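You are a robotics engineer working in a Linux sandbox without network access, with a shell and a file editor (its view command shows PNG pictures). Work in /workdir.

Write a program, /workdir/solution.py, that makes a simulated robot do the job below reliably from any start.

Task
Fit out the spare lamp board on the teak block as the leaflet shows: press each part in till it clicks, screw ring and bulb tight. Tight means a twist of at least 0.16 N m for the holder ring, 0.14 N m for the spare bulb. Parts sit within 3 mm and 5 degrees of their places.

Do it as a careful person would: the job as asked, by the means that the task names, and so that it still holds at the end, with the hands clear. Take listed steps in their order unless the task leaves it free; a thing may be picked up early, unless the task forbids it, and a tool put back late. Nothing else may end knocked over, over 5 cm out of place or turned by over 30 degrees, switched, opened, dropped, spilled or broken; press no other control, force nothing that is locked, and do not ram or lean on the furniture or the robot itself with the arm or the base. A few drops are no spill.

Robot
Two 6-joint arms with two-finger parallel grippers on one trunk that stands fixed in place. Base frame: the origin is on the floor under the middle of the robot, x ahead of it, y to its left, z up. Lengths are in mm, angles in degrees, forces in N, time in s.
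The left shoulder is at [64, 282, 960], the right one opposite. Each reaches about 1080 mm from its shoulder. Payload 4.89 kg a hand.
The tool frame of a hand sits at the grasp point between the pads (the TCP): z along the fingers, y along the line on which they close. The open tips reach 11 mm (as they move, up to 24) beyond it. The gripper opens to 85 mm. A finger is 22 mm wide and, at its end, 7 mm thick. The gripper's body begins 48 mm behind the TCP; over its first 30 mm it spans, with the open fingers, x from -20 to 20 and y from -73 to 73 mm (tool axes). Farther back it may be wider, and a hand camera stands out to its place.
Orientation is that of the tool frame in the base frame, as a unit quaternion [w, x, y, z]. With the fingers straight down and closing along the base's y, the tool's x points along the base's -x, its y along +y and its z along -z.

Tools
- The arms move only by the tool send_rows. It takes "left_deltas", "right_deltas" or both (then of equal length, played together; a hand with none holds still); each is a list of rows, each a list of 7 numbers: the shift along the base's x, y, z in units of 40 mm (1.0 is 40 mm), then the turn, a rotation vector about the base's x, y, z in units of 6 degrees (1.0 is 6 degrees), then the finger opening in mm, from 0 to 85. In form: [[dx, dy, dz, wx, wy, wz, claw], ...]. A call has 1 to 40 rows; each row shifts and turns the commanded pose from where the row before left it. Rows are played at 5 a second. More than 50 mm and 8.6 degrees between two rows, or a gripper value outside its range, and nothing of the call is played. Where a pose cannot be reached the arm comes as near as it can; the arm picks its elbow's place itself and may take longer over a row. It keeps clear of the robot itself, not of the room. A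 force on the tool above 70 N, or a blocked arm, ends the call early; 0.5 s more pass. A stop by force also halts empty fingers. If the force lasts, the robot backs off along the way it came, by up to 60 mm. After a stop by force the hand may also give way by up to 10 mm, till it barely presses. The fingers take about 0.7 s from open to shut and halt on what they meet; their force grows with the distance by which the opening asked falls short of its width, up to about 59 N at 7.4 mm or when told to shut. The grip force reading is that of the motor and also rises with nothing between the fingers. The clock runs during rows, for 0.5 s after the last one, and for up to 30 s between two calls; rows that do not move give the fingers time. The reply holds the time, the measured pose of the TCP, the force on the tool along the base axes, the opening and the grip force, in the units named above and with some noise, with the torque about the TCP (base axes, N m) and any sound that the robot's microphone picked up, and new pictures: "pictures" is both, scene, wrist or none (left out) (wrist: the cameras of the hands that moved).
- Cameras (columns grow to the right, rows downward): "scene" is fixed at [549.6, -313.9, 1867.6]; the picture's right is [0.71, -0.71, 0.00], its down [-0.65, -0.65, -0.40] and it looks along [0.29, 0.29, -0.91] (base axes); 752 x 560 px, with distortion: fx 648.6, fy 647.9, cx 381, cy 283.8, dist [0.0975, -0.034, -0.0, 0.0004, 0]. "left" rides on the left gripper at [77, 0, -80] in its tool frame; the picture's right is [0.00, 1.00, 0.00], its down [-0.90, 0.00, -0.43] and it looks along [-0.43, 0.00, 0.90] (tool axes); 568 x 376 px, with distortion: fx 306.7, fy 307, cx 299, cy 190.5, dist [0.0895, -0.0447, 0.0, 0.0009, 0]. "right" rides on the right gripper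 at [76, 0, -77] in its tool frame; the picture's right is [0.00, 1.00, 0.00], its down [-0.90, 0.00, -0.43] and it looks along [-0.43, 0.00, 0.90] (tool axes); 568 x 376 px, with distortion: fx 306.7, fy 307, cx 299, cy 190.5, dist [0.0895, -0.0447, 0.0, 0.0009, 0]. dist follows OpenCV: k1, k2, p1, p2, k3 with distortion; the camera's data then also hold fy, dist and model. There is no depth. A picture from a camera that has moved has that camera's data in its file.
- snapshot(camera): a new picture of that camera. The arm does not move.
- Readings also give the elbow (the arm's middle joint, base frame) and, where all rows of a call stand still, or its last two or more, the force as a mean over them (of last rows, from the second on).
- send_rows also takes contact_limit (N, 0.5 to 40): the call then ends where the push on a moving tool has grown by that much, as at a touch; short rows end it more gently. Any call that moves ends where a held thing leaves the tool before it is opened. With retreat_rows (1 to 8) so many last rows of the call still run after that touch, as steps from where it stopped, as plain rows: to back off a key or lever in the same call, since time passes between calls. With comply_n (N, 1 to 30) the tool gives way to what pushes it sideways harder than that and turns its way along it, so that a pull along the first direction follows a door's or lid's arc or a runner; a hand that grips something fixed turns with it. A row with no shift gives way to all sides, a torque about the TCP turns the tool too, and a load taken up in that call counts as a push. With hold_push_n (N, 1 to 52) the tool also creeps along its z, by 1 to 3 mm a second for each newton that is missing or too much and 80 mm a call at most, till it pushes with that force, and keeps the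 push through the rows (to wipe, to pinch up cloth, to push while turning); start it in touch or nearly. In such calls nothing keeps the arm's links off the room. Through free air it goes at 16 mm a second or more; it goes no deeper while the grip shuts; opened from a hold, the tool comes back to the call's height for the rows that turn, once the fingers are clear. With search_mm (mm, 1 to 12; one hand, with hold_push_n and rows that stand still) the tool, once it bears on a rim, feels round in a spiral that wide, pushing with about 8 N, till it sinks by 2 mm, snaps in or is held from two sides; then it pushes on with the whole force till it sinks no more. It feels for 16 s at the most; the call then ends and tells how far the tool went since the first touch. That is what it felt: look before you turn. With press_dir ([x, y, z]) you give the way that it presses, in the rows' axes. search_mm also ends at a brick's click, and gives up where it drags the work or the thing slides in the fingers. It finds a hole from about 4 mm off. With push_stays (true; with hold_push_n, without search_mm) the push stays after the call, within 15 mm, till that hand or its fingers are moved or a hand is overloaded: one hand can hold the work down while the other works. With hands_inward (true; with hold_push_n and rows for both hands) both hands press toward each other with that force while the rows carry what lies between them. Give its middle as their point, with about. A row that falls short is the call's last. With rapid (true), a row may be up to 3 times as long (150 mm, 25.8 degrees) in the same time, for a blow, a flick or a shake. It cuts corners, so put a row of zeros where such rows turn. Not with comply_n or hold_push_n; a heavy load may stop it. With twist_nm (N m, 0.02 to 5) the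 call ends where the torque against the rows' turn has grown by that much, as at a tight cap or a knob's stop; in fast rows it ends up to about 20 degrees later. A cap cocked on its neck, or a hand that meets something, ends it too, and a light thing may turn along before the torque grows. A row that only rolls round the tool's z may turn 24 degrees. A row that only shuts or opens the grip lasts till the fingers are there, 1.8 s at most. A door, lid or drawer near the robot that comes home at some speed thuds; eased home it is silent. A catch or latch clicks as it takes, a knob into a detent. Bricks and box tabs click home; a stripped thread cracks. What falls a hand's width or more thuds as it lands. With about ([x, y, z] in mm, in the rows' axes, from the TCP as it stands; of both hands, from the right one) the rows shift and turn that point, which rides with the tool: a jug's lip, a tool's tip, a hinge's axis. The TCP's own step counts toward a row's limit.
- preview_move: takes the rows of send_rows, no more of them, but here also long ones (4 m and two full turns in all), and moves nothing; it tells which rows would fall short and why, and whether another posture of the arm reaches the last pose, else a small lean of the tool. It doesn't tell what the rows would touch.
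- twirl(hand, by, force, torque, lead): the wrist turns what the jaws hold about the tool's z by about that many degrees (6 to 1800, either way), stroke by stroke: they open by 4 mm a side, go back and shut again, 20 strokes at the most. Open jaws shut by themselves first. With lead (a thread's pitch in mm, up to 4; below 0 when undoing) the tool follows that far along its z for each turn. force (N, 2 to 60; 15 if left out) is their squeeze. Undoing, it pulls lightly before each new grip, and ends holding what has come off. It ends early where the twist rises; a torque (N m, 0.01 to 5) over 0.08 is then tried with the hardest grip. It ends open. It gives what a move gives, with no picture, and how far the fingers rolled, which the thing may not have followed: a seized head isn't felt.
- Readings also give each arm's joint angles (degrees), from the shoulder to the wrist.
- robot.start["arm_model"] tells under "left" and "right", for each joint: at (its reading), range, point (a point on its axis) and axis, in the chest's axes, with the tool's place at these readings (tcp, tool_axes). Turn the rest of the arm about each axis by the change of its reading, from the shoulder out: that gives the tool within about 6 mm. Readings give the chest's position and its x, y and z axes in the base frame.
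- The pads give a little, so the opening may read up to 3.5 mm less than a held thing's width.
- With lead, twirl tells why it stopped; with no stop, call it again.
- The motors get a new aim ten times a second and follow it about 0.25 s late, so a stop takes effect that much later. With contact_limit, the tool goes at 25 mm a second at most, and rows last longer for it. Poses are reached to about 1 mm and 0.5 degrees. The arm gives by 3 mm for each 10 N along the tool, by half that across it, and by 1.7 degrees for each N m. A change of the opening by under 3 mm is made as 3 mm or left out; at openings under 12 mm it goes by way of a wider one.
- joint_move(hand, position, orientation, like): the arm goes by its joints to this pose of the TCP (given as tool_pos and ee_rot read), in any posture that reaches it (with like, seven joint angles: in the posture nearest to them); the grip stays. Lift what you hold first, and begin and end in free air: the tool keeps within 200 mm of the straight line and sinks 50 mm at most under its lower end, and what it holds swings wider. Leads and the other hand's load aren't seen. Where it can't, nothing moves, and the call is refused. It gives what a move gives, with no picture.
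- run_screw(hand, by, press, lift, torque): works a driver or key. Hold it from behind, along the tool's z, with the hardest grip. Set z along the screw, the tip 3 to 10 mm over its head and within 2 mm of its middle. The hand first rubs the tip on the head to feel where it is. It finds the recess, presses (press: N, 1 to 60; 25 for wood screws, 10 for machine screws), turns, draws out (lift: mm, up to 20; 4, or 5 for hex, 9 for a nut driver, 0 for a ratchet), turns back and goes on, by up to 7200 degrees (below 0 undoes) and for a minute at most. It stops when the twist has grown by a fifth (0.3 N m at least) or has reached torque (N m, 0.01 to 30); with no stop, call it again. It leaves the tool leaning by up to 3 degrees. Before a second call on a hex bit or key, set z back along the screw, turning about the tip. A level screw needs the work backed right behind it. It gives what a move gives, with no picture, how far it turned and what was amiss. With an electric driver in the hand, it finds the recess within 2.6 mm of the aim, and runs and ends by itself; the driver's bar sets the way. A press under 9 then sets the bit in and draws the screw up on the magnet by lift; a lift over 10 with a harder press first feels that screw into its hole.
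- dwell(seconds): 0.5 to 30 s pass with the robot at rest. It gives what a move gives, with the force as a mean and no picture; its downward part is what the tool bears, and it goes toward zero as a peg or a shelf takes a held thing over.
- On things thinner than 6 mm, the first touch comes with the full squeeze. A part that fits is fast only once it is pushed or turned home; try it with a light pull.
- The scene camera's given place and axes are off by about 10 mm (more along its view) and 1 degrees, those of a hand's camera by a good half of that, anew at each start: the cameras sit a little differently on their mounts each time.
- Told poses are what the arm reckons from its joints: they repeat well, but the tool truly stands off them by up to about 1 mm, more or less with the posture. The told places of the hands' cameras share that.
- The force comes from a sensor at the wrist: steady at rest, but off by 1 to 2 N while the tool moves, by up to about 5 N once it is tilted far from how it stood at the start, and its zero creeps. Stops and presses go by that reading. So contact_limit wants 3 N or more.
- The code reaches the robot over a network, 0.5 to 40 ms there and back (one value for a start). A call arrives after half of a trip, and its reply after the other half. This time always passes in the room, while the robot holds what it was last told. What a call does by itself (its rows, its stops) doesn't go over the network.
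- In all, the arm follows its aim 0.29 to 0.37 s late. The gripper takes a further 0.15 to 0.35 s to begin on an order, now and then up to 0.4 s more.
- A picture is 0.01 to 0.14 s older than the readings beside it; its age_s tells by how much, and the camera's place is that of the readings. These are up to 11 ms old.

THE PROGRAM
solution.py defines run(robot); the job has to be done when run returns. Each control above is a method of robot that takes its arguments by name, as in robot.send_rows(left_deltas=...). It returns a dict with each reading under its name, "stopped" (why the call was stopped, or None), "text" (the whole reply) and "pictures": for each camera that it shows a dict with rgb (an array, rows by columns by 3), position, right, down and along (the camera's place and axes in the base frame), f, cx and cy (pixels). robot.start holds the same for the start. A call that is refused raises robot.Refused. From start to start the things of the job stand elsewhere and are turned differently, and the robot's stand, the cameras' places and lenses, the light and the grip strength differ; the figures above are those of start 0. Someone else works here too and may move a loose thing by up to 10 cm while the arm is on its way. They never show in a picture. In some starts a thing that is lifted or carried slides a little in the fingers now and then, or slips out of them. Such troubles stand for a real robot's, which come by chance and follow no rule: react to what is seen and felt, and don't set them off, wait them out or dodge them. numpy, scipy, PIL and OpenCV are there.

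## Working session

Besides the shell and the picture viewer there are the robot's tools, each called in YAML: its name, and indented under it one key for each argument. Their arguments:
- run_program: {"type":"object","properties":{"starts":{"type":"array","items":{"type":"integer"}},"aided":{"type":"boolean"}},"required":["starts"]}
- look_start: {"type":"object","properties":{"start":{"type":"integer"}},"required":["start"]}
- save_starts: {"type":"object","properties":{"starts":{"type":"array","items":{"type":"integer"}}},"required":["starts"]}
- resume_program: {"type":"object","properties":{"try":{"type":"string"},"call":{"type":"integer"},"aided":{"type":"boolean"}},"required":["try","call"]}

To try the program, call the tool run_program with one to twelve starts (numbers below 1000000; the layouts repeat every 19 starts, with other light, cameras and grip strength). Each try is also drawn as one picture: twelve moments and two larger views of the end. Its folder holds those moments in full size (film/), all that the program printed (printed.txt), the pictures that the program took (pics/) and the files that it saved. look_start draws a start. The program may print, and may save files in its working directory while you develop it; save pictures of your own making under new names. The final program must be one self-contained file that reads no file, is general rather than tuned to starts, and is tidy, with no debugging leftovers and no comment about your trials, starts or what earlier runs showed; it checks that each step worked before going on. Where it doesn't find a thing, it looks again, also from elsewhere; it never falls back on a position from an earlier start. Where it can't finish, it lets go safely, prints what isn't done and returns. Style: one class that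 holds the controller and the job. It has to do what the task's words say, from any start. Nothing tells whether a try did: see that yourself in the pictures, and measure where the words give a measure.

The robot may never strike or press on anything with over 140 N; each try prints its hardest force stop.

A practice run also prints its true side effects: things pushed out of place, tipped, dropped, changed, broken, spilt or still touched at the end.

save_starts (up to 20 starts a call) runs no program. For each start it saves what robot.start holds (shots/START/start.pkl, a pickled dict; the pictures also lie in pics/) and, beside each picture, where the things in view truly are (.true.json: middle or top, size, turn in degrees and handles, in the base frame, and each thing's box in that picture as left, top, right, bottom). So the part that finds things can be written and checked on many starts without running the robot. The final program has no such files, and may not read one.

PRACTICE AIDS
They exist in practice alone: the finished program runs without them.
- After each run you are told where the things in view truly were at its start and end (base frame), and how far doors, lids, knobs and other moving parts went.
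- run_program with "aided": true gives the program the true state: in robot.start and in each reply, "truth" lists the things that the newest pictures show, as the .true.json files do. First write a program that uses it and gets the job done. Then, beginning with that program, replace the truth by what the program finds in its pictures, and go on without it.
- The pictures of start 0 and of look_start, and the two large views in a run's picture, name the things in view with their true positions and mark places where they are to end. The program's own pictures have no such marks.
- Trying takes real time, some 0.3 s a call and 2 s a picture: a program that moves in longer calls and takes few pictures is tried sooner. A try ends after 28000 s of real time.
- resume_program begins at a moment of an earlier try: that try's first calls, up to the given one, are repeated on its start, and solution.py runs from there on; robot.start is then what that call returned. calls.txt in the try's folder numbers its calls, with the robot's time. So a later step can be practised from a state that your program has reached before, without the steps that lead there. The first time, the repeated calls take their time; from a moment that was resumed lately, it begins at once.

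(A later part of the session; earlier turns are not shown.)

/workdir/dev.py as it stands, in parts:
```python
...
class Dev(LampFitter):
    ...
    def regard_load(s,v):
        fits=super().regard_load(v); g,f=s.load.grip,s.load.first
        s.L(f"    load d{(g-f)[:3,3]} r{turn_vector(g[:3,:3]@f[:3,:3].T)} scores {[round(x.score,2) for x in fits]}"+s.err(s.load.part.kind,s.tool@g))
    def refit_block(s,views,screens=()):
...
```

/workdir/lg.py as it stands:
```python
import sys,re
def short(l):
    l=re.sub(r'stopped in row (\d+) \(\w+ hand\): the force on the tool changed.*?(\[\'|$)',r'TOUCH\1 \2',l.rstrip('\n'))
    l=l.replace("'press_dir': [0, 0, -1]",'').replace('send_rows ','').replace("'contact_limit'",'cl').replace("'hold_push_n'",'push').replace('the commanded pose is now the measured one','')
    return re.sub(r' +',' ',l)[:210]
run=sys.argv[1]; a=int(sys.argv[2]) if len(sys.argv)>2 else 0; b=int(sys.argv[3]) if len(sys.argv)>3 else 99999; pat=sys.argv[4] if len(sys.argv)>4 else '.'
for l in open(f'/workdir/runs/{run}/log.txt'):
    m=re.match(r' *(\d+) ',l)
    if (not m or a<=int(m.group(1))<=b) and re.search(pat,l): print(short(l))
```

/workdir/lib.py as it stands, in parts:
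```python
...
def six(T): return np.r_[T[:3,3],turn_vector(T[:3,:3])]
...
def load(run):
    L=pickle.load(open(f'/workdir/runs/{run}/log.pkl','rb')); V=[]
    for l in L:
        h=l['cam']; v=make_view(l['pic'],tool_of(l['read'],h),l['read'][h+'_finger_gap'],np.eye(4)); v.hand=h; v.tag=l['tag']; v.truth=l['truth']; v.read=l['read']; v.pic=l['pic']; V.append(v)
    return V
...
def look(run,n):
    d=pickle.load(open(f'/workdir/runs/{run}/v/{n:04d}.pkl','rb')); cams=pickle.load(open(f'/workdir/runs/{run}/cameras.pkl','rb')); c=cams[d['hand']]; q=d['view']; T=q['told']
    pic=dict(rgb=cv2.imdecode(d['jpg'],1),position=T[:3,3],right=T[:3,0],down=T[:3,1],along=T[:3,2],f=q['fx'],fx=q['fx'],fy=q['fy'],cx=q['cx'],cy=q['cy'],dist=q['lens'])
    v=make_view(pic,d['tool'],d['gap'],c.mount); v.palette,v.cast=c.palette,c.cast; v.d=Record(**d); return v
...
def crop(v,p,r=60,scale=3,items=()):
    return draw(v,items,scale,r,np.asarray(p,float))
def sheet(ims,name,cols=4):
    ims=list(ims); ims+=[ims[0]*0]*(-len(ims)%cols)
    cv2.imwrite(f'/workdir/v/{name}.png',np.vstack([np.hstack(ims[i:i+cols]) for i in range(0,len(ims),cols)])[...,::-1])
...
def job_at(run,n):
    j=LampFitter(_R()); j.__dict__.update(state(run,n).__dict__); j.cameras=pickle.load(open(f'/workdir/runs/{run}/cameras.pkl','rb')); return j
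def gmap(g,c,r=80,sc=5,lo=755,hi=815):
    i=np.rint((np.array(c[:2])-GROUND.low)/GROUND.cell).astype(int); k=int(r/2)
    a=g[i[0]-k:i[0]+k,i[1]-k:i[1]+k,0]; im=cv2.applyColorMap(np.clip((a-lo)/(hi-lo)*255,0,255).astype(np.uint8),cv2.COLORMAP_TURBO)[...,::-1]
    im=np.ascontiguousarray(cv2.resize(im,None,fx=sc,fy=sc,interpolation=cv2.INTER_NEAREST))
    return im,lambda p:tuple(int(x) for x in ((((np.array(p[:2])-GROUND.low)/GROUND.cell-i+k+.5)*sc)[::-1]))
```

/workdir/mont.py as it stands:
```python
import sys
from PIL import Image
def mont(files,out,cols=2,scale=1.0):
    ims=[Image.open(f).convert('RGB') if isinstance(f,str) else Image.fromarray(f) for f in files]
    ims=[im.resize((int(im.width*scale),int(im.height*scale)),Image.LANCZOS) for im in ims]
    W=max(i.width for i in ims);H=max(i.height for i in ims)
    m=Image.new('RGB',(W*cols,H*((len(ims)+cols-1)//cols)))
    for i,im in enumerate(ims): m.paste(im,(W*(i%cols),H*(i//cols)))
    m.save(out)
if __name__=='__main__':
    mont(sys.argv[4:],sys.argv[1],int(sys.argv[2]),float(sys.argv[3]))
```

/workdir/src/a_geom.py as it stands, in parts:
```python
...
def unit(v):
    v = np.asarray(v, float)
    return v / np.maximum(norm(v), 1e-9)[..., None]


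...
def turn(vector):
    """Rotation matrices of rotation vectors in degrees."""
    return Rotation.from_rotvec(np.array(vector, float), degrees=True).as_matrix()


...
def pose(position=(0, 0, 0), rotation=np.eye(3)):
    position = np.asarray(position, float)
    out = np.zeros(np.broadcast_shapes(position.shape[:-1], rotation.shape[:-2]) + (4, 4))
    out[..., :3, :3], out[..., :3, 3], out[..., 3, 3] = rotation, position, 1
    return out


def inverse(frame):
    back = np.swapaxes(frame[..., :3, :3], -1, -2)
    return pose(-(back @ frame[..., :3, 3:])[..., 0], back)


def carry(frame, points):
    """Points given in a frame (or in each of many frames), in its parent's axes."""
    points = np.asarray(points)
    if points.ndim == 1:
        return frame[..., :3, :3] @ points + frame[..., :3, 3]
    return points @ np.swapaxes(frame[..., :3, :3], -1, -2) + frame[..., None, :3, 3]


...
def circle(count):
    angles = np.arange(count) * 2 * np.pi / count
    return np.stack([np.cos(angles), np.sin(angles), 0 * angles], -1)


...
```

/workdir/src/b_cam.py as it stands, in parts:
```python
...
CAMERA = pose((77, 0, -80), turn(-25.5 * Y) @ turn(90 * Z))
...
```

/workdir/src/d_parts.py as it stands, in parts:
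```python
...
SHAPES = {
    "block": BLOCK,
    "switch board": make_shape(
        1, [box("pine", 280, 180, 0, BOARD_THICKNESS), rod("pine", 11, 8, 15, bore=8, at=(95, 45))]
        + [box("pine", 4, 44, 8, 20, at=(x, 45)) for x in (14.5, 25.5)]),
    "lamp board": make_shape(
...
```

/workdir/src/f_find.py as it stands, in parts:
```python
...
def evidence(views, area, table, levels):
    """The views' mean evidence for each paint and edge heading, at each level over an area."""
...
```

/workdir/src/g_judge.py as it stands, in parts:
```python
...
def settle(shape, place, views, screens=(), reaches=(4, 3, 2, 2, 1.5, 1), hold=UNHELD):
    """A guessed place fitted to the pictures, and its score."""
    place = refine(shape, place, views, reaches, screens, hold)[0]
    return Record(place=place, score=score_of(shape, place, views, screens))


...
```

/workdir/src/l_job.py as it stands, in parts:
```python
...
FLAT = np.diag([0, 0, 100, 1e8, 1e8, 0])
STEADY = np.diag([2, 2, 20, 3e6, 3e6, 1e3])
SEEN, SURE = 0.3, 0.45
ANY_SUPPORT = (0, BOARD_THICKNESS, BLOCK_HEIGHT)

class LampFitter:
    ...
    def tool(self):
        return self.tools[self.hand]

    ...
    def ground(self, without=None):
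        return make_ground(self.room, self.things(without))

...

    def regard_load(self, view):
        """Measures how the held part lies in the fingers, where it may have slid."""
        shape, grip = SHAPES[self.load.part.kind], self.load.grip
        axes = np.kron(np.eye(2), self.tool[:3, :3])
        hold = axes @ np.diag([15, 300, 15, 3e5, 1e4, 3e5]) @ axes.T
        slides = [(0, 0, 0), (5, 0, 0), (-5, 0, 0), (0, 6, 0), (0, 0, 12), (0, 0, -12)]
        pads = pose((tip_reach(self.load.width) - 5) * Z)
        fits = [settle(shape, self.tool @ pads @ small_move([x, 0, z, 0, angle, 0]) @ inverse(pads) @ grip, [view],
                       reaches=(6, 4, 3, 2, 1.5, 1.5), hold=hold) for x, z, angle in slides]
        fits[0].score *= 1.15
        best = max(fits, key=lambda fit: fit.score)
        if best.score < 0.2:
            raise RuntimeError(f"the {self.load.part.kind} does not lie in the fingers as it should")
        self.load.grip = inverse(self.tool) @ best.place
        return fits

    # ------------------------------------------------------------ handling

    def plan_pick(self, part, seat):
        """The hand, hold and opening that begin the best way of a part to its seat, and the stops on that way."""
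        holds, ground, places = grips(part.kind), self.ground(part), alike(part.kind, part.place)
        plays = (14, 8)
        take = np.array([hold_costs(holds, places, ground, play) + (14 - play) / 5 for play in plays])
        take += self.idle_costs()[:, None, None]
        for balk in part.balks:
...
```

```bash
cd /workdir && cat t_hand.py t_hand2.py t_hand3.py lib.py; cat src/g_judge.py
```

```text
from lib import *
import re
cv2.setNumThreads(1)
def seqs(prefixes):
    out=[]
    for d in sorted(sum([glob.glob(f'/workdir/runs/{p}*') for p in prefixes],[])):
        run=d.split('/')[-1]; cur=None
        for f in sorted(glob.glob(d+'/v/*.pkl')):
            q=pickle.load(open(f,'rb'))
            if not q['load']: cur=None; continue
            k,g,w=q['load']
            if cur is None: cur=Record(run=run,kind=k,grip=g,width=w,ns=[],errs=[],tilts=[]); out.append(cur)
            P=q['tool']@cur.grip; t=min((t for t in q['truth'] if NAME.get(t['name'])==k),key=lambda t:norm(t['centre']-P[:3,3]),default=None)
            if t and norm(t['centre']-P[:3,3])<25:
                tl=angle_between(P[:3,2],Z); tt=t['tilt'] if k!='ring' or abs(t['tilt']-tl)<90 else 180-t['tilt']
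                cur.ns.append(q['n']); cur.errs.append(q['tool'][:3,:3].T@(t['centre']-P[:3,3])); cur.tilts.append(tt-tl)
    return [s for s in out if s.ns]
if __name__=='__main__':
    S=seqs(['014','015']); pickle.dump(S,open('seqs.pkl','wb')); print(len(S),sum(len(s.ns) for s in S))
    for s in S:
        if max(norm(np.array(s.errs)))>3.3 or max(np.abs(s.tilts))>5: print(s.run,s.kind,[(n,e.round().astype(int).tolist(),round(t)) for n,e,t in zip(s.ns,s.errs,s.tilts)])
from t_hand import *
S=pickle.load(open('seqs.pkl','rb')); half=int(sys.argv[1])
def fits(kind,grip,width,v):
    shape=SHAPES[kind]; tool=v.tool; axes=np.kron(np.eye(2),tool[:3,:3])
    firm,loose=(axes@np.diag(d)@axes.T for d in ([15,300,15,3e5,1e4,3e5],[.3,100,.3,3e5,500,3e5]))
    out=[settle(shape,tool@grip,[v],reaches=(3,2,1.5,1.5,1),hold=firm)]
    sight=unit(grip[:3,3]-CAMERA[:3,3]); across=np.cross(Y,sight)
    for a,b,r in product((0,-7,7),(0,-3.5,3.5,-7,7),(0,-10,10)):
        g=pose(grip[:3,3]+a*sight+b*across,turn(r*Y)@grip[:3,:3])
        out.append(settle(shape,tool@g,[v],reaches=(5,4,3,2,1.5,1),hold=loose))
    return [(inverse(tool)@f.place,f.score,*likeness(shape,f.place,[v])) for f in out]
R={}
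for i,s in enumerate(S):
    if i%2!=half: continue
    slid=max(norm(np.array(s.errs)))>3.3
    for j,n in enumerate(s.ns if slid else s.ns[:1]):
        R[i,j]=fits(s.kind,s.grip,s.width,look(s.run,n))
pickle.dump(R,open(f'hand{half}.pkl','wb')); print(time.process_time()/len(R))
from t_hand import *
S=pickle.load(open('seqs.pkl','rb')); R={**pickle.load(open('hand0.pkl','rb')),**pickle.load(open('hand1.pkl','rb'))}
def ch(g,s): return np.r_[(g-s.grip)[[0,2],3],turn_vector(g[:3,:3]@s.grip[:3,:3].T)[1]]
rows=[]
for (i,j),F in sorted(R.items()):
    s=S[i]; slid=max(norm(np.array(s.errs)))>3.3; b=max(F[1:],key=lambda f:f[1])
    line=f"{s.run[2:]} {s.ns[j]} {s.kind} w{s.width} true {s.errs[j][[0,2]].round()} {s.tilts[j]:.0f} firm {F[0][1]:.2f} {ch(F[0][0],s).round(1)} best {b[1]:.2f} {ch(b[0],s).round(1)}"
    if slid: print(line)
    else: rows.append((b[1]/F[0][1],line,s.kind,ch(b[0],s),F[0][1]))
print('--- not slid')
for r in sorted(rows,key=lambda r:-r[0])[:16]: print(f"{r[0]:.2f}",r[1])
for k in FACES: c=np.array([r[3] for r in rows if r[2]==k]); print(k,len(c),np.median(c,0),np.percentile(np.abs(c),80,axis=0),'min firm',round(min(r[4] for r in rows if r[2]==k),2))
import glob,pickle,time,sys,os,json
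for _f in sorted(glob.glob('/workdir/src/*.py')): exec(compile(open(_f).read(),_f,'exec'))
from mont import mont
np.set_printoptions(precision=2,suppress=True,linewidth=160)
def six(T): return np.r_[T[:3,3],turn_vector(T[:3,:3])]
def tool_of(read,h): return pose(read[h+'_tool_pos'],Rotation.from_quat(np.roll(read[h+'_ee_rot'],-1)).as_matrix())
def load(run):
    L=pickle.load(open(f'/workdir/runs/{run}/log.pkl','rb')); V=[]
    for l in L:
        h=l['cam']; v=make_view(l['pic'],tool_of(l['read'],h),l['read'][h+'_finger_gap'],np.eye(4)); v.hand=h; v.tag=l['tag']; v.truth=l['truth']; v.read=l['read']; v.pic=l['pic']; V.append(v)
    return V
def draw(v,items,scale=3,r=None,centre=None):
    im=cv2.resize(v.rgb,None,fx=scale,fy=scale,interpolation=cv2.INTER_CUBIC)
    for shape,T in items:
        ln=sighted(shape,T,v,())
        if not len(ln.points): continue
        px=(pixels_of(v,carry(T,ln.points))+.5)*scale-.5
        for p in px: cv2.circle(im,(int(p[0]*16),int(p[1]*16)),14,(0,255,0),-1,cv2.LINE_AA,4)
    if r:
        c=pixels_of(v,items[0][1][:3,3] if centre is None else centre)*scale
        im=cv2.getRectSubPix(im,(int(2*r*scale),)*2,(float(c[0]),float(c[1])))
    return im
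def ortho(v,frame,w,l,step):
    g=lattice(np.arange(-l/2,l/2,step)[::-1],np.arange(-w/2,w/2,step),[0])[:,:,0][...,[1,0,2]]
    return sample(v.rgb,pixels_of(v,carry(frame,g)))
def things(v):
    return {t['name']:t for t in v.truth}
def loadc(run):
    cal=pickle.load(open('/workdir/cal.pkl','rb')); out=[]
    for v in load(run):
        w=make_view(v.pic,tool_of(v.read,v.hand),v.read[v.hand+'_finger_gap'],cal[run,v.hand][0]); w.hand=v.hand; w.tag=v.tag; w.truth=v.truth; w.read=v.read; w.table=cal[run,v.hand][1]; out.append(w)
    return out
RUNS=[r.split('/')[-2] for r in sorted(glob.glob('/workdir/runs/00[34]*/log.pkl'))]
NAME={'switch insert':'switch','fan regulator':'regulator','regulator cap':'cap','fuse base':'fuse base','fuse carrier':'carrier','pilot lens':'lens','socket insert':'socket','two pin adaptor':'adaptor','batten holder':'holder','holder ring':'ring','spare bulb':'bulb','teak switch block':'block','switch parts board':'switch board','lamp parts board':'lamp board'}
def look(run,n):
    d=pickle.load(open(f'/workdir/runs/{run}/v/{n:04d}.pkl','rb')); cams=pickle.load(open(f'/workdir/runs/{run}/cameras.pkl','rb')); c=cams[d['hand']]; q=d['view']; T=q['told']
    pic=dict(rgb=cv2.imdecode(d['jpg'],1),position=T[:3,3],right=T[:3,0],down=T[:3,1],along=T[:3,2],f=q['fx'],fx=q['fx'],fy=q['fy'],cx=q['cx'],cy=q['cy'],dist=q['lens'])
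    v=make_view(pic,d['tool'],d['gap'],c.mount); v.palette,v.cast=c.palette,c.cast; v.d=Record(**d); return v
def state(run,n): return Record(**pickle.load(open(f'/workdir/runs/{run}/st/{n:04d}.pkl','rb')))
def crop(v,p,r=60,scale=3,items=()):
    return draw(v,items,scale,r,np.asarray(p,float))
def sheet(ims,name,cols=4):
    ims=list(ims); ims+=[ims[0]*0]*(-len(ims)%cols)
    cv2.imwrite(f'/workdir/v/{name}.png',np.vstack([np.hstack(ims[i:i+cols]) for i in range(0,len(ims),cols)])[...,::-1])
class _R:
    Refused=KeyError
    start={f'{h}_{k}':v for h in HANDS for k,v in dict(tool_pos=[500,300*SIDE[h],1050],ee_rot=[0,0,1,0],finger_gap=85).items()}
def job_at(run,n):
    j=LampFitter(_R()); j.__dict__.update(state(run,n).__dict__); j.cameras=pickle.load(open(f'/workdir/runs/{run}/cameras.pkl','rb')); return j
def gmap(g,c,r=80,sc=5,lo=755,hi=815):
    i=np.rint((np.array(c[:2])-GROUND.low)/GROUND.cell).astype(int); k=int(r/2)
    a=g[i[0]-k:i[0]+k,i[1]-k:i[1]+k,0]; im=cv2.applyColorMap(np.clip((a-lo)/(hi-lo)*255,0,255).astype(np.uint8),cv2.COLORMAP_TURBO)[...,::-1]
    im=np.ascontiguousarray(cv2.resize(im,None,fx=sc,fy=sc,interpolation=cv2.INTER_NEAREST))
    return im,lambda p:tuple(int(x) for x in ((((np.array(p[:2])-GROUND.low)/GROUND.cell-i+k+.5)*sc)[::-1]))


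ABOUT_FACE, UPSIDE_DOWN = pose(rotation=turn(180 * Z)), pose(rotation=DOWN)


def views_of(place, views, count):
    """The views that show a place best."""
    def worth(view):
        spots = carry(inverse(view.pose), place[:3, 3] + 20 * circle(6))
        return sample(view.free, project(view, spots), cv2.INTER_NEAREST).mean() * (spots[0, 2] > 30) / norm(spots[0])
    return sorted((view for view in views if worth(view) > 0), key=worth, reverse=True)[:count]


def likeness(shape, place, views, screens=()):
    """How well the pictures bear out a thing at a place, by its edges and by its paints (each 0 to 1)."""
    total, weight = np.zeros(2), 0.1
    for view in views:
        line = sighted(shape, place, view, screens)
        skin = facing_skin(shape, carry(inverse(place), view.pose[:3, 3]), 80)
        skin = skin[in_sight(carry(place, skin[:, :3]), view, screens)]
        if len(line.points) > 8 and len(skin) > 8:
            merit = edge_search(view, place, line, 1.2)[1]
            colours = sample(view.rgb, pixels_of(view, carry(place, skin[:, :3])))
            paint = view.palette[tint_bins(colours[None])[0], skin[:, 6].astype(int)]
            total += len(skin) / 80 * np.array([merit @ line.weights / line.weights.sum(), paint.mean()])
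            weight += len(skin) / 80
    return total / weight


def score_of(shape, place, views, screens=()):
    edges, paints = likeness(shape, place, views, screens)
    return float(edges * (0.3 + paints))


def settle(shape, place, views, screens=(), reaches=(4, 3, 2, 2, 1.5, 1), hold=UNHELD):
    """A guessed place fitted to the pictures, and its score."""
    place = refine(shape, place, views, reaches, screens, hold)[0]
    return Record(place=place, score=score_of(shape, place, views, screens))


def crown_found(shape, place, views, screens, height, radius):
    """How much of a shape's outline over a height and within a radius shows in the pictures, less what is missing."""
    total = 0.0
    for view in views:
        line = sighted(shape, place, view, screens)
        crown = (line.points[:, 2] + shape.middle[2] > height) & (norm(line.points[:, :2]) < radius)
        if crown.any():
            total += (edge_search(view, place, line, 1.2)[1] - 0.3) @ (line.weights * crown)
    return total


@lru_cache
def rocker_faces():
    """Points well inside each face of a switch's rocker, and the face's normal."""
    frame = pose(30.6 * Z - SHAPES["switch"].middle, turn(6.8 * X))
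    across, along, down = np.linspace(-6.4, 6.4, 19), np.linspace(-12.9, 12.9, 38), np.arange(-0.7, -5, -0.7)
    grids = (lattice(across, along, [0]), lattice([7.2], along, down), lattice([-7.2], along, down), lattice(across, [13.7], down))
    faces = [carry(frame, grid.reshape(-1, 3)) for grid in grids]
    return [(face[face[:, 2] + SHAPES["switch"].middle[2] > 27.5], frame[:3, :3] @ normal)
            for face, normal in zip(faces, (Z, X, -X, Y))]


def rocker_unevenness(place, views, screens):
    """How uneven the shade is within the faces of a switch's rocker; each face is even where it truly lies."""
    total = 0.2
    for view in views:
        shade = np.log(cv2.GaussianBlur(view.rgb.mean(-1, np.float32), (0, 0), 0.6) + 12)
        for face, normal in rocker_faces():
            points = carry(place, face)
            facing = place[:3, :3] @ normal @ unit(view.pose[:3, 3] - points[0])
            points = points[in_sight(points, view, [*screens, (SHAPES["switch"], place)])]
            if facing > 0.1 and len(points) > 4:
                total += facing * len(points) * sample(shade, pixels_of(view, points)).var()
    return total


def rocker_evidence(place, views, screens):
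    """How much better a switch's rocker fits as it is placed than turned end for end."""
    lift = pose(ROCKERLESS.middle - SHAPES["switch"].middle)
    place = refine(ROCKERLESS, place @ lift, views, (3, 2, 1.5, 1), screens)[0] @ inverse(lift)
    this, other = (crown_found(SHAPES["switch"], guess, views, screens, 27.3, 20)
                   - 10 * np.log(rocker_unevenness(guess, views, screens)) for guess in (place, place @ ABOUT_FACE))
    return this - other


def mistakable(shape, place):
    """A place, and the places that look much like it: the same bulk turned another way."""
    bulk = max(shape.solids, key=lambda solid: len(solid.skin)).skin[:, :3] - shape.middle
    heart, size = (bulk.max(0) + bulk.min(0)) / 2, np.ptp(bulk, axis=0)
    out, seen = [], set()
    for rotation in sorted(Rotation.create_group("O").as_matrix().round(), key=lambda r: -np.trace(r)):
        kind = (*rotation[:, 2], *(rotation[:, 0] if shape.folds == 1 else np.abs(rotation[:, 0]) * shape.folds))
        if kind not in seen and np.abs(np.abs(rotation) @ size - size).max() < 11:
            seen.add(kind)
            out.append(place @ pose(heart - rotation @ heart, rotation))
    return out


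def overlap(one, here, other, there):
    """How deep two things reach into each other."""
    apart = norm(here[:3, 3] - there[:3, 3])
    if apart > one.radius + other.radius:
        return 0.0
    if one is other and apart < 12:
        return one.radius
    between = inverse(there) @ here
    return -min(distance_to(other, carry(between, one.points[::3])).min(),
                distance_to(one, carry(inverse(between), other.points[::3])).min(), 0)


def best_reading(shape, places, views, screens=(), belief=0 * Y):
    """The best fit from guessed places and from the look-alikes of the best of them.

    belief is the way in which a switch's rocker was last seen to rise, times the evidence for that.
    """
    def best(guesses):
        return max((settle(shape, guess, views, screens) for guess in guesses), key=lambda fit: fit.score)

    fit, lead = best(mistakable(shape, best(places).place)), 0
    if shape is SHAPES["switch"]:
        lead = rocker_evidence(fit.place, views, screens) + belief @ fit.place[:3, 1]
        fit = best([fit.place @ ABOUT_FACE]) if lead < 0 else fit
    elif shape is SHAPES["cap"]:
        fit.place = max(fit.place, fit.place @ UPSIDE_DOWN, key=lambda place: crown_found(shape, place, views, screens, 17.9, 9))
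    elif shape is SHAPES["ring"] and fit.place[2, 2] < 0:
        fit.place = fit.place @ UPSIDE_DOWN
    fit.lead = min(abs(lead), 6)
    return fit


def near(shape, place, things):
    """The things that stand close enough to another to hide some of it."""
    return [(other, where) for other, where in things if norm((where - place)[:3, 3]) < shape.radius + other.radius + 50]


def discover(kinds, views, area, table, known, hints=(), supports=(0, BOARD_THICKNESS)):
    """Finds a thing of each listed kind in an area, clear of the known ones; hints are things that may be there."""
    field = evidence(views, area, table, LEVELS)
    waiting = {kind: candidates(kind, field, 30, supports) for kind in set(kinds)}
    kinds, taken, found = list(kinds), list(known), []

    def offer(kind, places):
        fit = best_reading(SHAPES[kind], places, views_of(places[0], views, 5), near(SHAPES[kind], places[0], known))
        return Record(kind=kind, place=fit.place, score=fit.score, lead=0, balks=[], tries=0, presses=0, seated=False)

    def free(kind, place, depth):
        return all(overlap(SHAPES[kind], place, shape, where) < depth
                   + HOLE_DEPTH * (shape is BLOCK and (place - where)[2, 3] > BLOCK_HEIGHT / 2 - 3) for shape, where in taken)

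    def fits(part):
        hinted = any(hint.kind == part.kind and norm((hint.place - part.place)[:3, 3]) < 6 for hint in hints)
        return free(part.kind, part.place, 12 if hinted else 5)

    offers = [offer(hint.kind, [hint.place]) for hint in hints if hint.kind in kinds]
    for least, count in ((0.5, 0), (0.42, 2), (0.33, 4), (0.24, 6)):
        for kind in sorted(set(kinds)):
            left = count + kinds.count(kind)
            while left and waiting[kind]:
                places = [place for place in waiting[kind].pop(0) if free(kind, place, 7)][:6]
                if places:
                    left -= 1
                    offers.append(offer(kind, places))
        for part in sorted(offers, key=lambda part: -part.score):
            if part.kind in kinds and part.score > least and fits(part):
                kinds.remove(part.kind)
                taken.append((SHAPES[part.kind], part.place))
                found.append(part)
    return found
```

```bash
cd /workdir && python t_hand3.py; cat sm.py; cat src/b_cam.py | sed -n 1,75p
```

```text
4_start2 68 switch w50.0 true [-3. -2.] 2 firm 0.20 [0.2 0.2 0.4] best 0.59 [-1.7 -0.2 12.3]
4_start2 70 switch w50.0 true [-2. -2.] 0 firm 0.20 [0.2 0.2 0.4] best 0.59 [-1.8 -0.2 12.2]
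4_start2 72 switch w50.0 true [-3. -1.] 2 firm 0.16 [-0.   0.   0.3] best 0.55 [-1.6 -0.4 12.5]
4_start7 198 socket w56.0 true [0. 3.] 3 firm 0.25 [ 0.9  0.4 -0.1] best 0.63 [-0.4  3.8  2.3]
4_start7 200 socket w56.0 true [-0.  3.] -1 firm 0.24 [ 0.9  0.4 -0.1] best 0.64 [-0.2  3.7  3.1]
4_start7 202 socket w56.0 true [-0.  3.] -1 firm 0.27 [ 0.9  0.4 -0.1] best 0.66 [-0.3  3.8  2.8]
5_start18 126 switch w50.0 true [2. 8.] 1 firm 0.05 [-0. -0.  0.] best 0.52 [-0.2  8.2 -0.8]
5_start18 128 switch w50.0 true [0. 8.] 0 firm 0.16 [-0.3 -0.3 -0. ] best 0.52 [-0.1  8.  -1.1]
5_start18 130 switch w50.0 true [0. 8.] 0 firm 0.09 [-0. -0. -0.] best 0.56 [ 0.3  7.3 -1.1]
5_start18 404 carrier w52.0 true [-3.  4.] 4 firm 0.50 [-0.3 -0.2  0.4] best 0.59 [-4.6 10.   8.4]
5_start18 406 carrier w52.0 true [-3.  4.] 4 firm 0.47 [-0.3 -0.2  0.3] best 0.59 [-4.7 10.1  8.4]
5_start18 421 carrier w52.0 true [-3.  4.] 4 firm 0.48 [-0.4 -0.2  0.2] best 0.59 [-4.6 10.   8.6]
5_start18 425 carrier w52.0 true [-3.  3.] 4 firm 0.48 [-0.4 -0.2  0.2] best 0.58 [-4.6 10.2  8.7]
5_start18 429 carrier w52.0 true [-1.  2.] 6 firm 0.41 [ 0.3  0.1 -0.7] best 0.55 [-0.8  0.8 -6.5]
5_start18 433 carrier w52.0 true [-1.  2.] 6 firm 0.41 [ 0.3  0.1 -0.7] best 0.55 [-0.7  0.7 -6.4]
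5_start18 435 carrier w52.0 true [-1.  2.] 6 firm 0.41 [ 0.3  0.1 -0.7] best 0.56 [-0.8  0.8 -6.5]
5_start18 442 carrier w52.0 true [3. 9.] -14 firm 0.19 [-0. -0. -0.] best 0.34 [-0.4 10.3 11.4]
5_start18 525 ring w46.2 true [ 0. -8.] -0 firm 0.08 [ 0.1  0.1 -0.1] best 0.55 [ 0.1 -8.1 -0.5]
5_start18 527 ring w46.2 true [-0. -8.] -0 firm 0.09 [ 0.  -0.  -0.1] best 0.55 [ 0.1 -8.2 -0.2]
5_start18 529 ring w46.2 true [-0. -8.] 0 firm 0.13 [-0.  -0.  -0.2] best 0.58 [ 0.1 -8.1 -0.1]
5_start3 595 bulb w54.4 true [-1. -4.] 1 firm 0.11 [-0.1 -0.   0.2] best 0.51 [-0.8 -4.4 -0.3]
--- not slid
2.17 5_start4 109 switch w50.0 true [2. 0.] 2 firm 0.22 [-0.2 -0.2  0.2] best 0.48 [-1.6  5.1  4. ]
1.62 5_start8 78 switch w24.0 true [0. 2.] -0 firm 0.26 [ 0.1 -0.  -0.1] best 0.42 [-2.1  5.4 -2.9]
1.58 4_start9 276 switch w50.0 true [ 0. -1.] 1 firm 0.23 [ 0.3  0.3 -0. ] best 0.36 [ 3.6 -3.3  0.3]
1.55 4_start2 420 lens w21.8 true [-1. -0.] 2 firm 0.25 [-0.3 -0.3  0.1] best 0.39 [-2.   0.2 -2. ]
1.45 5_start18 247 regulator w50.0 true [1. 1.] 1 firm 0.22 [ 0.7  0.5 -0.3] best 0.31 [ -5.8   9.3 -18.3]
1.40 4_start9 254 switch w50.0 true [-0. -0.] -0 firm 0.26 [ 0.4  0.2 -0.1] best 0.37 [ -3.1   2.8 -21.2]
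1.32 4_start9 467 lens w21.8 true [-1.  0.] 1 firm 0.21 [-0.2 -0.1  0.1] best 0.28 [-0.4 -1.  -1.2]
1.31 5_start4 459 carrier w22.0 true [ 1. -2.] 1 firm 0.31 [-0.4 -0.4  0. ] best 0.41 [-0.2 -1.2 -0.2]
1.30 5_start4 494 cap w24.6 true [-0. -0.] 1 firm 0.27 [-0.  0.  0.] best 0.35 [-0.6  0.5  2.9]
1.29 5_start8 528 adaptor w38.0 true [0. 1.] 2 firm 0.40 [ 0.1  0.1 -0.3] best 0.51 [ 0.3  0.3 -2.3]
1.28 5_start12 114 switch w50.0 true [2. 1.] 1 firm 0.46 [ 0.6  0.5 -0.4] best 0.59 [-0.4  3.3  3.9]
1.27 4_start9 504 carrier w52.0 true [-1. -0.] 1 firm 0.43 [-0.3 -0.2  0.2] best 0.54 [-4.7 10.8 14.1]
1.25 5_start4 284 regulator w50.0 true [-2.  0.] 1 firm 0.22 [-0.5 -0.2  1. ] best 0.28 [-1.2  0.5  1.6]
1.24 5_start10 134 switch w50.0 true [-1. -0.] -0 firm 0.41 [-0.4 -0.2 -0. ] best 0.51 [-1.6  2.2  7.6]
1.24 4_start17 479 adaptor w38.0 true [-1.  1.] 1 firm 0.54 [ 0.3  0.2 -0.3] best 0.66 [-0.3  7.6  9.6]
1.23 4_start2 119 switch w50.0 true [-0.  0.] 1 firm 0.51 [-0.3 -0.2  0. ] best 0.62 [-2.4  5.4  9.1]
switch 68 [-0.8   1.23  0.26] [2.15 2.83 6.96] min firm 0.22
socket 12 [-0.07  0.4   0.14] [0.73 1.13 1.19] min firm 0.42
regulator 13 [-0.68  0.62  0.31] [1.14 1.09 1.52] min firm 0.21
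holder 13 [ 0.41 -0.22  0.01] [0.78 0.62 0.33] min firm 0.23
fuse base 13 [-0.69  0.24 -0.08] [1.2  1.35 1.  ] min firm 0.3
lens 22 [-0.47  0.22 -0.42] [1.35 0.85 2.01] min firm 0.21
carrier 16 [-0.63  0.58  0.34] [1.17 1.72 1.35] min firm 0.31
cap 15 [-0.03 -0.07  0.6 ] [0.84 0.73 1.01] min firm 0.27
ring 13 [ 0.24  0.06 -0.37] [0.71 0.62 0.75] min firm 0.27
adaptor 17 [ 0.31  0.31 -0.17] [1.4  2.62 5.47] min firm 0.4
bulb 15 [-0.1   0.4  -0.85] [1.19 1.11 6.24] min firm 0.44
import sys,re,glob
for d in sorted(sum([glob.glob(f'/workdir/runs/{a}*') for a in sys.argv[1:]],[]),key=lambda d:(d.split('_')[0],int(d.split('start')[1]))):
    out=[]; cur=[]; t=n=0
    for l in open(d+'/log.txt'):
        m=re.match(r' *(\d+) +(\d+) +(.*)',l)
        if not m: cur.append(l.strip()[:100]); continue
        n,t,x=int(m[1]),int(m[2]),m[3]
        if x.startswith('survey'): cur.append(f"SURVEY(m{x.split()[-1]})" if x[-2:]!=' 0' or n>60 else '')
        elif x.startswith('stop hop'): cur.append('h')
        elif x.startswith('sink'):
            c=int(x.split()[3]); cur.append({1:'',2:'p'}.get(c,'S') if 'True' in x else f'MISS@{n}')
        elif x.startswith('TROUBLE'): cur.append(f"<{n}:{re.sub(r'\bthe ','',x[8:])[:44]}>")
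        elif 'LOST' in x: cur.append(f'LOST@{n}')
        elif 'WRONG' in x: cur.append(f'W{x.split()[0][:3]}@{n}')
        elif 'passed its limit' in x: cur.append(f'70N@{n}')
        elif 'thud' in x or 'crack' in x: cur.append(f'{re.search("thud|crack",x)[0]}@{n}')
        elif x.startswith(('DONE','FAILED')):
            cur=[c for c in cur if c]; cur=cur if len(cur)<14 else cur[:5]+[f"..{len(cur)}"]
            if cur or x[0]=='F': out.append(('FAILED ' if x[0]=='F' else '')+x.split()[1][:4]+':'+','.join(cur))
            cur=[]
        elif x.startswith(('VERDICT','END','CRASH','REFUSED','PRINT w')): cur.append(x[:200])
    print(d.split('/')[-1],f't{t} n{n}',' | '.join(out),' '.join(cur))


# ---------------------------------------------------------------- pictures

def tip_reach(gap):
    """How far the fingertips stand out beyond the TCP at an opening."""
    return np.sqrt(57.2 ** 2 - (np.asarray(gap) / 2 - 4.5) ** 2) - 32.5


def project(view, points):
    """Pixels of points given in the camera's axes."""
    depth = np.maximum(points[..., 2], 5)
    x, y = points[..., 0] / depth, points[..., 1] / depth
    k1, k2, p1, p2 = view.lens
    square = np.minimum(x * x + y * y, 1.6)
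    gain = 1 + square * (k1 + k2 * square) + 2 * (p1 * y + p2 * x)
    return np.stack([view.fx * (x * gain + p2 * square) + view.cx,
                     view.fy * (y * gain + p1 * square) + view.cy], -1)


def pixels_of(view, points):
    return project(view, carry(inverse(view.pose), points))


def rays(view, pixels):
    """Directions, in the camera's axes, in which pixels look."""
    matrix = np.array([[view.fx, 0, view.cx], [0, view.fy, view.cy], [0, 0, 1]])
    flat = cv2.undistortPoints(np.reshape(pixels, (-1, 1, 2)).astype(float), matrix, np.array(view.lens))
    return np.c_[flat[:, 0], np.ones(len(flat))]


def sample(image, pixels, method=cv2.INTER_LINEAR):
    """Values of an image at a list or a table of pixels; zero outside."""
    table = np.asarray(pixels, np.float32)
    if table.ndim == 2:
        return sample(image, table[None], method)[0]
    return cv2.remap(image, table, None, method, borderMode=cv2.BORDER_CONSTANT)


def told_pose(picture):
    axes = np.array([picture["right"], picture["down"], picture["along"]]).T
    return pose(picture["position"], Rotation.from_matrix(axes).as_matrix())


def make_view(picture, tool, gap, mount):
    """A hand camera's picture with its lens, its pose and a mask that leaves out the fingers."""
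    told = told_pose(picture)
    view = Record(rgb=np.asarray(picture["rgb"], np.uint8), told=told, pose=told @ mount, tool=tool, gap=gap,
                  fx=picture["f"], fy=picture.get("fy", picture["f"]), cx=picture["cx"], cy=picture["cy"],
                  lens=[float(k) for k in picture.get("dist", np.zeros(4))[:4]])
    view.free = np.zeros(view.rgb.shape[:2], np.uint8)
    view.free[3:-3, 3:-3] = 1
    tip, inner = tip_reach(gap), gap / 2
    for side in (1, -1):
        for box in (((-13, 13), (inner - 2, inner + 10), (tip - 40, tip + 2)),
                    ((-13, 13), (inner, inner + 18), (tip - 45, tip - 14)),
                    ((-20, 20), (inner - 2, inner + 30), (tip - 70, tip - 36)),
                    ((-20, 20), (inner, 80), (-70, -34))):
            corners = lattice(*box).reshape(-1, 3) * [1, side, 1]
            outline = pixels_of(view, carry(tool, corners))
            cv2.fillConvexPoly(view.free, cv2.convexHull(outline.astype(np.int32)), 0)
    return view


BOARD_THICKNESS, BLOCK_HEIGHT, HOLE_DEPTH = 8, 36, 16
CAMERA = pose((77, 0, -80), turn(-25.5 * Y) @ turn(90 * Z))


def texture(image, valid, scale):
    """Local contrast of an image, free of its brightness."""
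    def smooth(values, sigma):
        return cv2.GaussianBlur(values * valid, (0, 0), sigma) / (cv2.GaussianBlur(valid, (0, 0), sigma) + 1e-3)
    level = np.log(image.astype(np.float32).mean(-1) + 12)
    detail = smooth(level, 1.0) - smooth(level, scale)
    return detail / np.sqrt(smooth(detail ** 2, 2 * scale) + 1e-4) * valid
```

```bash
cd /workdir && python - <<'EOF'
import re
p='src/l_job.py'; s=open(p).read()
a=s.index('    def regard_load'); b=s.index('    # ------------------------------------------------------------ handling')
s=s[:a]+'''    def regard_load(self, view):
        """Measures how the held part lies in the fingers; that it has slid there takes clear evidence."""
        shape, grip = SHAPES[self.load.part.kind], self.load.grip
        axes = np.kron(np.eye(2), self.tool[:3, :3])
        fit = settle(shape, self.tool @ grip, [view], reaches=(3, 2, 1.5, 1.5, 1), hold=axes @ FIRM @ axes.T)
        if fit.score < 0.35:
            sight = unit(grip[:3, 3] - CAMERA[:3, 3])
            slides = [pose(grip[:3, 3] + along * sight + across * np.cross(Y, sight), turn(angle * Y) @ grip[:3, :3])
                      for along, across, angle in product((0, -7, 7), (0, -3.5, 3.5, -7, 7), (0, -10, 10))]
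            slid = max((settle(shape, self.tool @ slide, [view], reaches=(5, 4, 3, 2, 1.5, 1), hold=axes @ SLIDING @ axes.T)
                        for slide in slides), key=lambda fit: fit.score)
            if slid.score < 0.2:
                raise RuntimeError(f"the {self.load.part.kind} does not lie in the fingers as it should")
            fit = slid if slid.score > 2 * fit.score + 0.05 else fit
        self.load.grip = inverse(self.tool) @ fit.place
        return fit

'''+s[b:]
s=s.replace('''STEADY = np.diag([2, 2, 20, 3e6, 3e6, 1e3])
''','''STEADY = np.diag([2, 2, 20, 3e6, 3e6, 1e3])
FIRM, SLIDING = np.diag([15, 300, 15, 3e5, 1e4, 3e5]), np.diag([0.3, 100, 0.3, 3e5, 500, 3e5])
''')
open(p,'w').write(s)
p='dev.py'; s=open(p).read()
s=s.replace("fits=super().regard_load(v)","fit=super().regard_load(v)").replace("scores {[round(x.score,2) for x in fits]}","score {fit.score:.2f}")
open(p,'w').write(s)
EOF
python sm.py 014 015; grep -h "VERDICT" runs/01[45]*/log.txt | cut -c1-120; ls runs/015_start3/st | tr '\n' ' '
```

```text
014_start1 t1453 n664 lens:h | carr:h,h,p | cap:Wloc@401,h | adap:<522:fingers did not get a proper hold of adaptor>,<533:fingers did not get a proper hold of adaptor>,<544:fingers did not get a proper hold of adaptor>,<555:fingers did not get a proper hold of adaptor>,<566:fingers did not get a proper hold of adaptor>,p VERDICT all in place block moved 1 turned 0 END cpu 119 MB 442
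014_start2 t1552 n692 swit:<49:switch is no longer where it was>,h,h,Wloa@70,h,Wloa@72 | swit:h | swit:<162:fingers met something on their way to switch>,<171:fingers met something on their way to switch>,<180:fingers met something on their way to switch>,<189:fingers met something on their way to switch>,<199:fingers met something on their way to switch>,<208:fingers met something on their way to switch>,h | lens:h,p | carr:p | cap:Wloc@475,h | adap:<588:fingers did not get a proper hold of adaptor>,S VERDICT ['carrier [-0.2 -1.4  4.5] yaw 0 tilt 0'] block moved 1 turned 0 END cpu 124 MB 442
014_start7 t1324 n607 swit:h | swit:h,Wloa@103 | swit:h | sock:p | lens:h | carr:S | adap:p | bulb:p VERDICT all in place block moved 1 turned 0 END cpu 86 MB 442
014_start9 t1465 n737 swit:p | swit:Wloc@98,Wloa@107,Wloa@109 | swit:h,p,Wloc@194,Wloa@203,Wloa@205,S,Wloc@245,Wloa@254,Wloa@256,p,p | fuse:S | lens:h | carr:p | ring:S | adap:p VERDICT all in place block moved 3 turned -1 END cpu 92 MB 442
014_start13 t1296 n616 swit:h | swit:h | swit:h | lens:h | carr:p | adap:p VERDICT all in place block moved 1 turned 0 END cpu 81 MB 441
014_start17 t1240 n590 swit:p | lens:h | carr:p | adap:p | bulb:<517:bulb slipped out of fingers> VERDICT all in place block moved 1 turned 0 END cpu 79 MB 440
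015_start0 t1419 n640 swit:h,p | swit:<104:switch is no longer where it was>,h,p | carr:h,p | adap:p,70N@554 | bulb:h VERDICT all in place block moved 1 turned 0 END cpu 88 MB 441
015_start3 t1406 n660 swit:h | swit:h | FAILED lens:<321:there is no way to take lens to its seat>,<326:there is no way to take lens to its seat>,<331:there is no way to take lens to its seat>,<336:there is no way to take lens to its seat>,<341:there is no way to take lens to its seat>,..16 | carr:p,70N@425 | adap:h,p | bulb:<595:bulb does not lie in fingers as it should> VERDICT ['lens [-104.8   56.7  -27. ] yaw 0 tilt 73'] block moved 1 turned 0 END cpu 132 MB 441
015_start4 t1384 n682 swit:<49:switch is no longer where it was>,LOST@54,SURVEY(m0),h,Wloa@109,p | swit:h,S | sock:p | hold:LOST@308,SURVEY(m0) | carr:S | adap:p VERDICT all in place block moved 0 turned 0 END cpu 130 MB 451
015_start8 t1365 n634 swit:h,Wloa@78,Wloa@80,Wloa@82,S | swit:h | swit:h,p | hold:p | fuse:S | lens:p | carr:p | cap:S | ring:S | adap:h,p | bulb:p VERDICT all in place block moved 12 turned 2 END cpu 82 MB 441
015_start10 t1316 n609 swit:<48:switch is no longer where it was> | swit:p | lens:h,h | carr:p | adap:h,p | bulb:h VERDICT all in place block moved 1 turned 0 END cpu 80 MB 442
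015_start12 t1389 n649 swit:h | swit:h | swit:h | lens:h | carr:S | ring:S | adap:h,p VERDICT all in place block moved 0 turned 0 END cpu 76 MB 441
015_start18 t1610 n786 swit:h | swit:h | swit:h | sock:p | fuse:p | lens:h,S | carr:Wloa@404,Wloa@406,MISS@418,Wloa@421,Wloa@425,Wloa@429,Wloa@433,Wloa@435,MISS@439,h,<442:there is no place to set carrier down> | ring:Wloa@525,Wloa@527,Wloa@529,p,LOST@545,LOST@567,<567:ring is not fast yet>,LOST@572,SURVEY(m0) | adap:p VERDICT all in place block moved 6 turned 0 END cpu 101 MB 441
 664  1453 VERDICT all in place block moved 1 turned 0
 616  1296 VERDICT all in place block moved 1 turned 0
 590  1240 VERDICT all in place block moved 1 turned 0
 692  1552 VERDICT ['carrier [-0.2 -1.4  4.5] yaw 0 tilt 0'] block moved 1 turned 0
 607  1324 VERDICT all in place block moved 1 turned 0
 737  1465 VERDICT all in place block moved 3 turned -1
 640  1419 VERDICT all in place block moved 1 turned 0
 609  1316 VERDICT all in place block moved 1 turned 0
 649  1389 VERDICT all in place block moved 0 turned 0
 786  1610 VERDICT all in place block moved 6 turned 0
 660  1406 VERDICT ['lens [-104.8   56.7  -27. ] yaw 0 tilt 73'] block moved 1 turned 0
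 682  1384 VERDICT all in place block moved 0 turned 0
 634  1365 VERDICT all in place block moved 12 turned 2
0000.pkl 0042.pkl 0068.pkl 0078.pkl 0096.pkl 0123.pkl 0133.pkl 0150.pkl 0176.pkl 0186.pkl 0211.pkl 0222.pkl 0240.pkl 0249.pkl 0268.pkl 0278.pkl 0305.pkl 0317.pkl 0322.pkl 0327.pkl 0332.pkl 0337.pkl 0342.pkl 0347.pkl 0352.pkl 0357.pkl 0362.pkl 0367.pkl 0372.pkl 0377.pkl 0382.pkl 0387.pkl 0392.pkl 0397.pkl 0417.pkl 0426.pkl 0446.pkl 0457.pkl 0481.pkl 0521.pkl 0538.pkl 0570.pkl 0582.pkl 0600.pkl 0618.pkl 
```

```bash
cd /workdir && python lg.py 015_start3 300 345 | cut -c1-200 | head -50
```

```text
 302 600 lined up in 8 off [ -0.2 -0.4 -11.2]
 303 602 {cl: 5} [855.9, -85.2, 827.5] F[1.4, 2.6, 0.4] M0.08 g28.0 
 303 602 sink True calls 1 at [-0. 0.3 0.8] least 5.5
 305 604 advance fuse base
 309 614 block True found 0.44 d[0.3 0.3 0. ] r[0.05, 0.02, 0.02] err[-0.9 -0.1 -1.2] 0 -0
 309 614 locate fuse base left [863.4 -85.4 795.6] up[-0.0, 0.0, 1.0] score 0.64 moved 6.3 1deg err[-0.6 -0.4 -1.4] 0 0
 309 614 sits True [-0.1 0. 1.5 -0. -0.2 -1. ]
 313 635 {cl: 4} [863.5, -85.6, 835.2] F[-0.3, -0.7, 0.2] M0.0 g0.0 TOUCH6 
 313 635 feel short 6.1 off [-0.1 -0. 6.1]
 314 637 {push: 16, } [863.7, -85.4, 834.8] F[-4.8, -1.9, 17.0] M0.0 g0.0 
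 315 639 {push: 25, } [863.3, -85.5, 834.0] F[-6.5, -3.1, 25.0] M0.0 g0.0 ['heard: snap']
 317 641 DONE fuse base 91s cpu 53
 317 641 advance lens
 321 649 locate lens right [764.2 23.2 771.1] up[0.94, -0.09, 0.34] score 0.44 moved 1.6 4deg err[ 0.2 -0.8 0.1] -3 0
 321 649 TROUBLE there is no way to take the lens to its seat
 322 654 advance lens
 326 660 locate lens right [764.4 23.3 770.8] up[0.94, -0.09, 0.34] score 0.46 moved 0.4 1deg err[ 0.4 -0.7 -0.2] -3 0
 326 660 TROUBLE there is no way to take the lens to its seat
 327 665 advance lens
 331 671 locate lens right [764.3 23.2 770.9] up[0.94, -0.09, 0.34] score 0.45 moved 0.2 0deg err[ 0.3 -0.8 -0.1] -3 0
 331 671 TROUBLE there is no way to take the lens to its seat
 332 676 advance lens
 336 682 locate lens right [764.1 23.5 771. ] up[0.94, -0.1, 0.33] score 0.43 moved 0.4 2deg err[ 0.1 -0.5 -0. ] -2 0
 336 682 TROUBLE there is no way to take the lens to its seat
 337 687 advance lens
 341 693 locate lens right [764.3 23.8 770.5] up[0.94, -0.1, 0.31] score 0.40 moved 0.6 1deg err[ 0.3 -0.2 -0.5] -1 0
 341 693 TROUBLE there is no way to take the lens to its seat
 342 698 advance lens
```

```bash
cd /workdir && ls runs/015_start3/v | awk -F. '$1>316 && $1<330' | tr '\n' ' '; python - <<'EOF'
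from lib import *
j=job_at('015_start3',322)
part=[p for p in j.loose if p.kind=='lens'][0]
print(part.place)
ims=[]
for n in (319,321,324,326):
    try: v=look('015_start3',n)
    except Exception as e: continue
    ims.append(crop(v,part.place[:3,3],70,3,[(SHAPES['lens'],part.place)]))
im,px=gmap(j.ground(part),part.place[:3,3],84,5)
cv2.circle(im,px(part.place[:3,3]),5,(255,255,255),-1); cv2.line(im,px(part.place[:3,3]),px(carry(part.place,16*Z)),(255,255,255),2)
sheet(ims[:3]+[im],'a')
for k,p in j.places.items(): print(k,six(p), carry(inverse(p),part.place[:3,3]))
EOF
```

```text
0319.pkl 0321.pkl 0324.pkl 0326.pkl 0329.pkl [[ -0.35  -0.2    0.91 764.19]
 [ -0.02  -0.98  -0.22  23.15]
 [  0.94  -0.09   0.34 771.12]
 [  0.     0.     0.     1.  ]]
block [ 821.11 -132.1   776.79   -0.22    0.14  -95.  ] [-149.71  -70.21   -5.79]
switch board [769.44 174.27 768.2   -0.     0.   -89.98] [151.12  -5.29   2.92]
lamp board [ 766.91 -412.63  771.64    0.      0.    -90.36] [-435.75   -5.44   -0.52]
```

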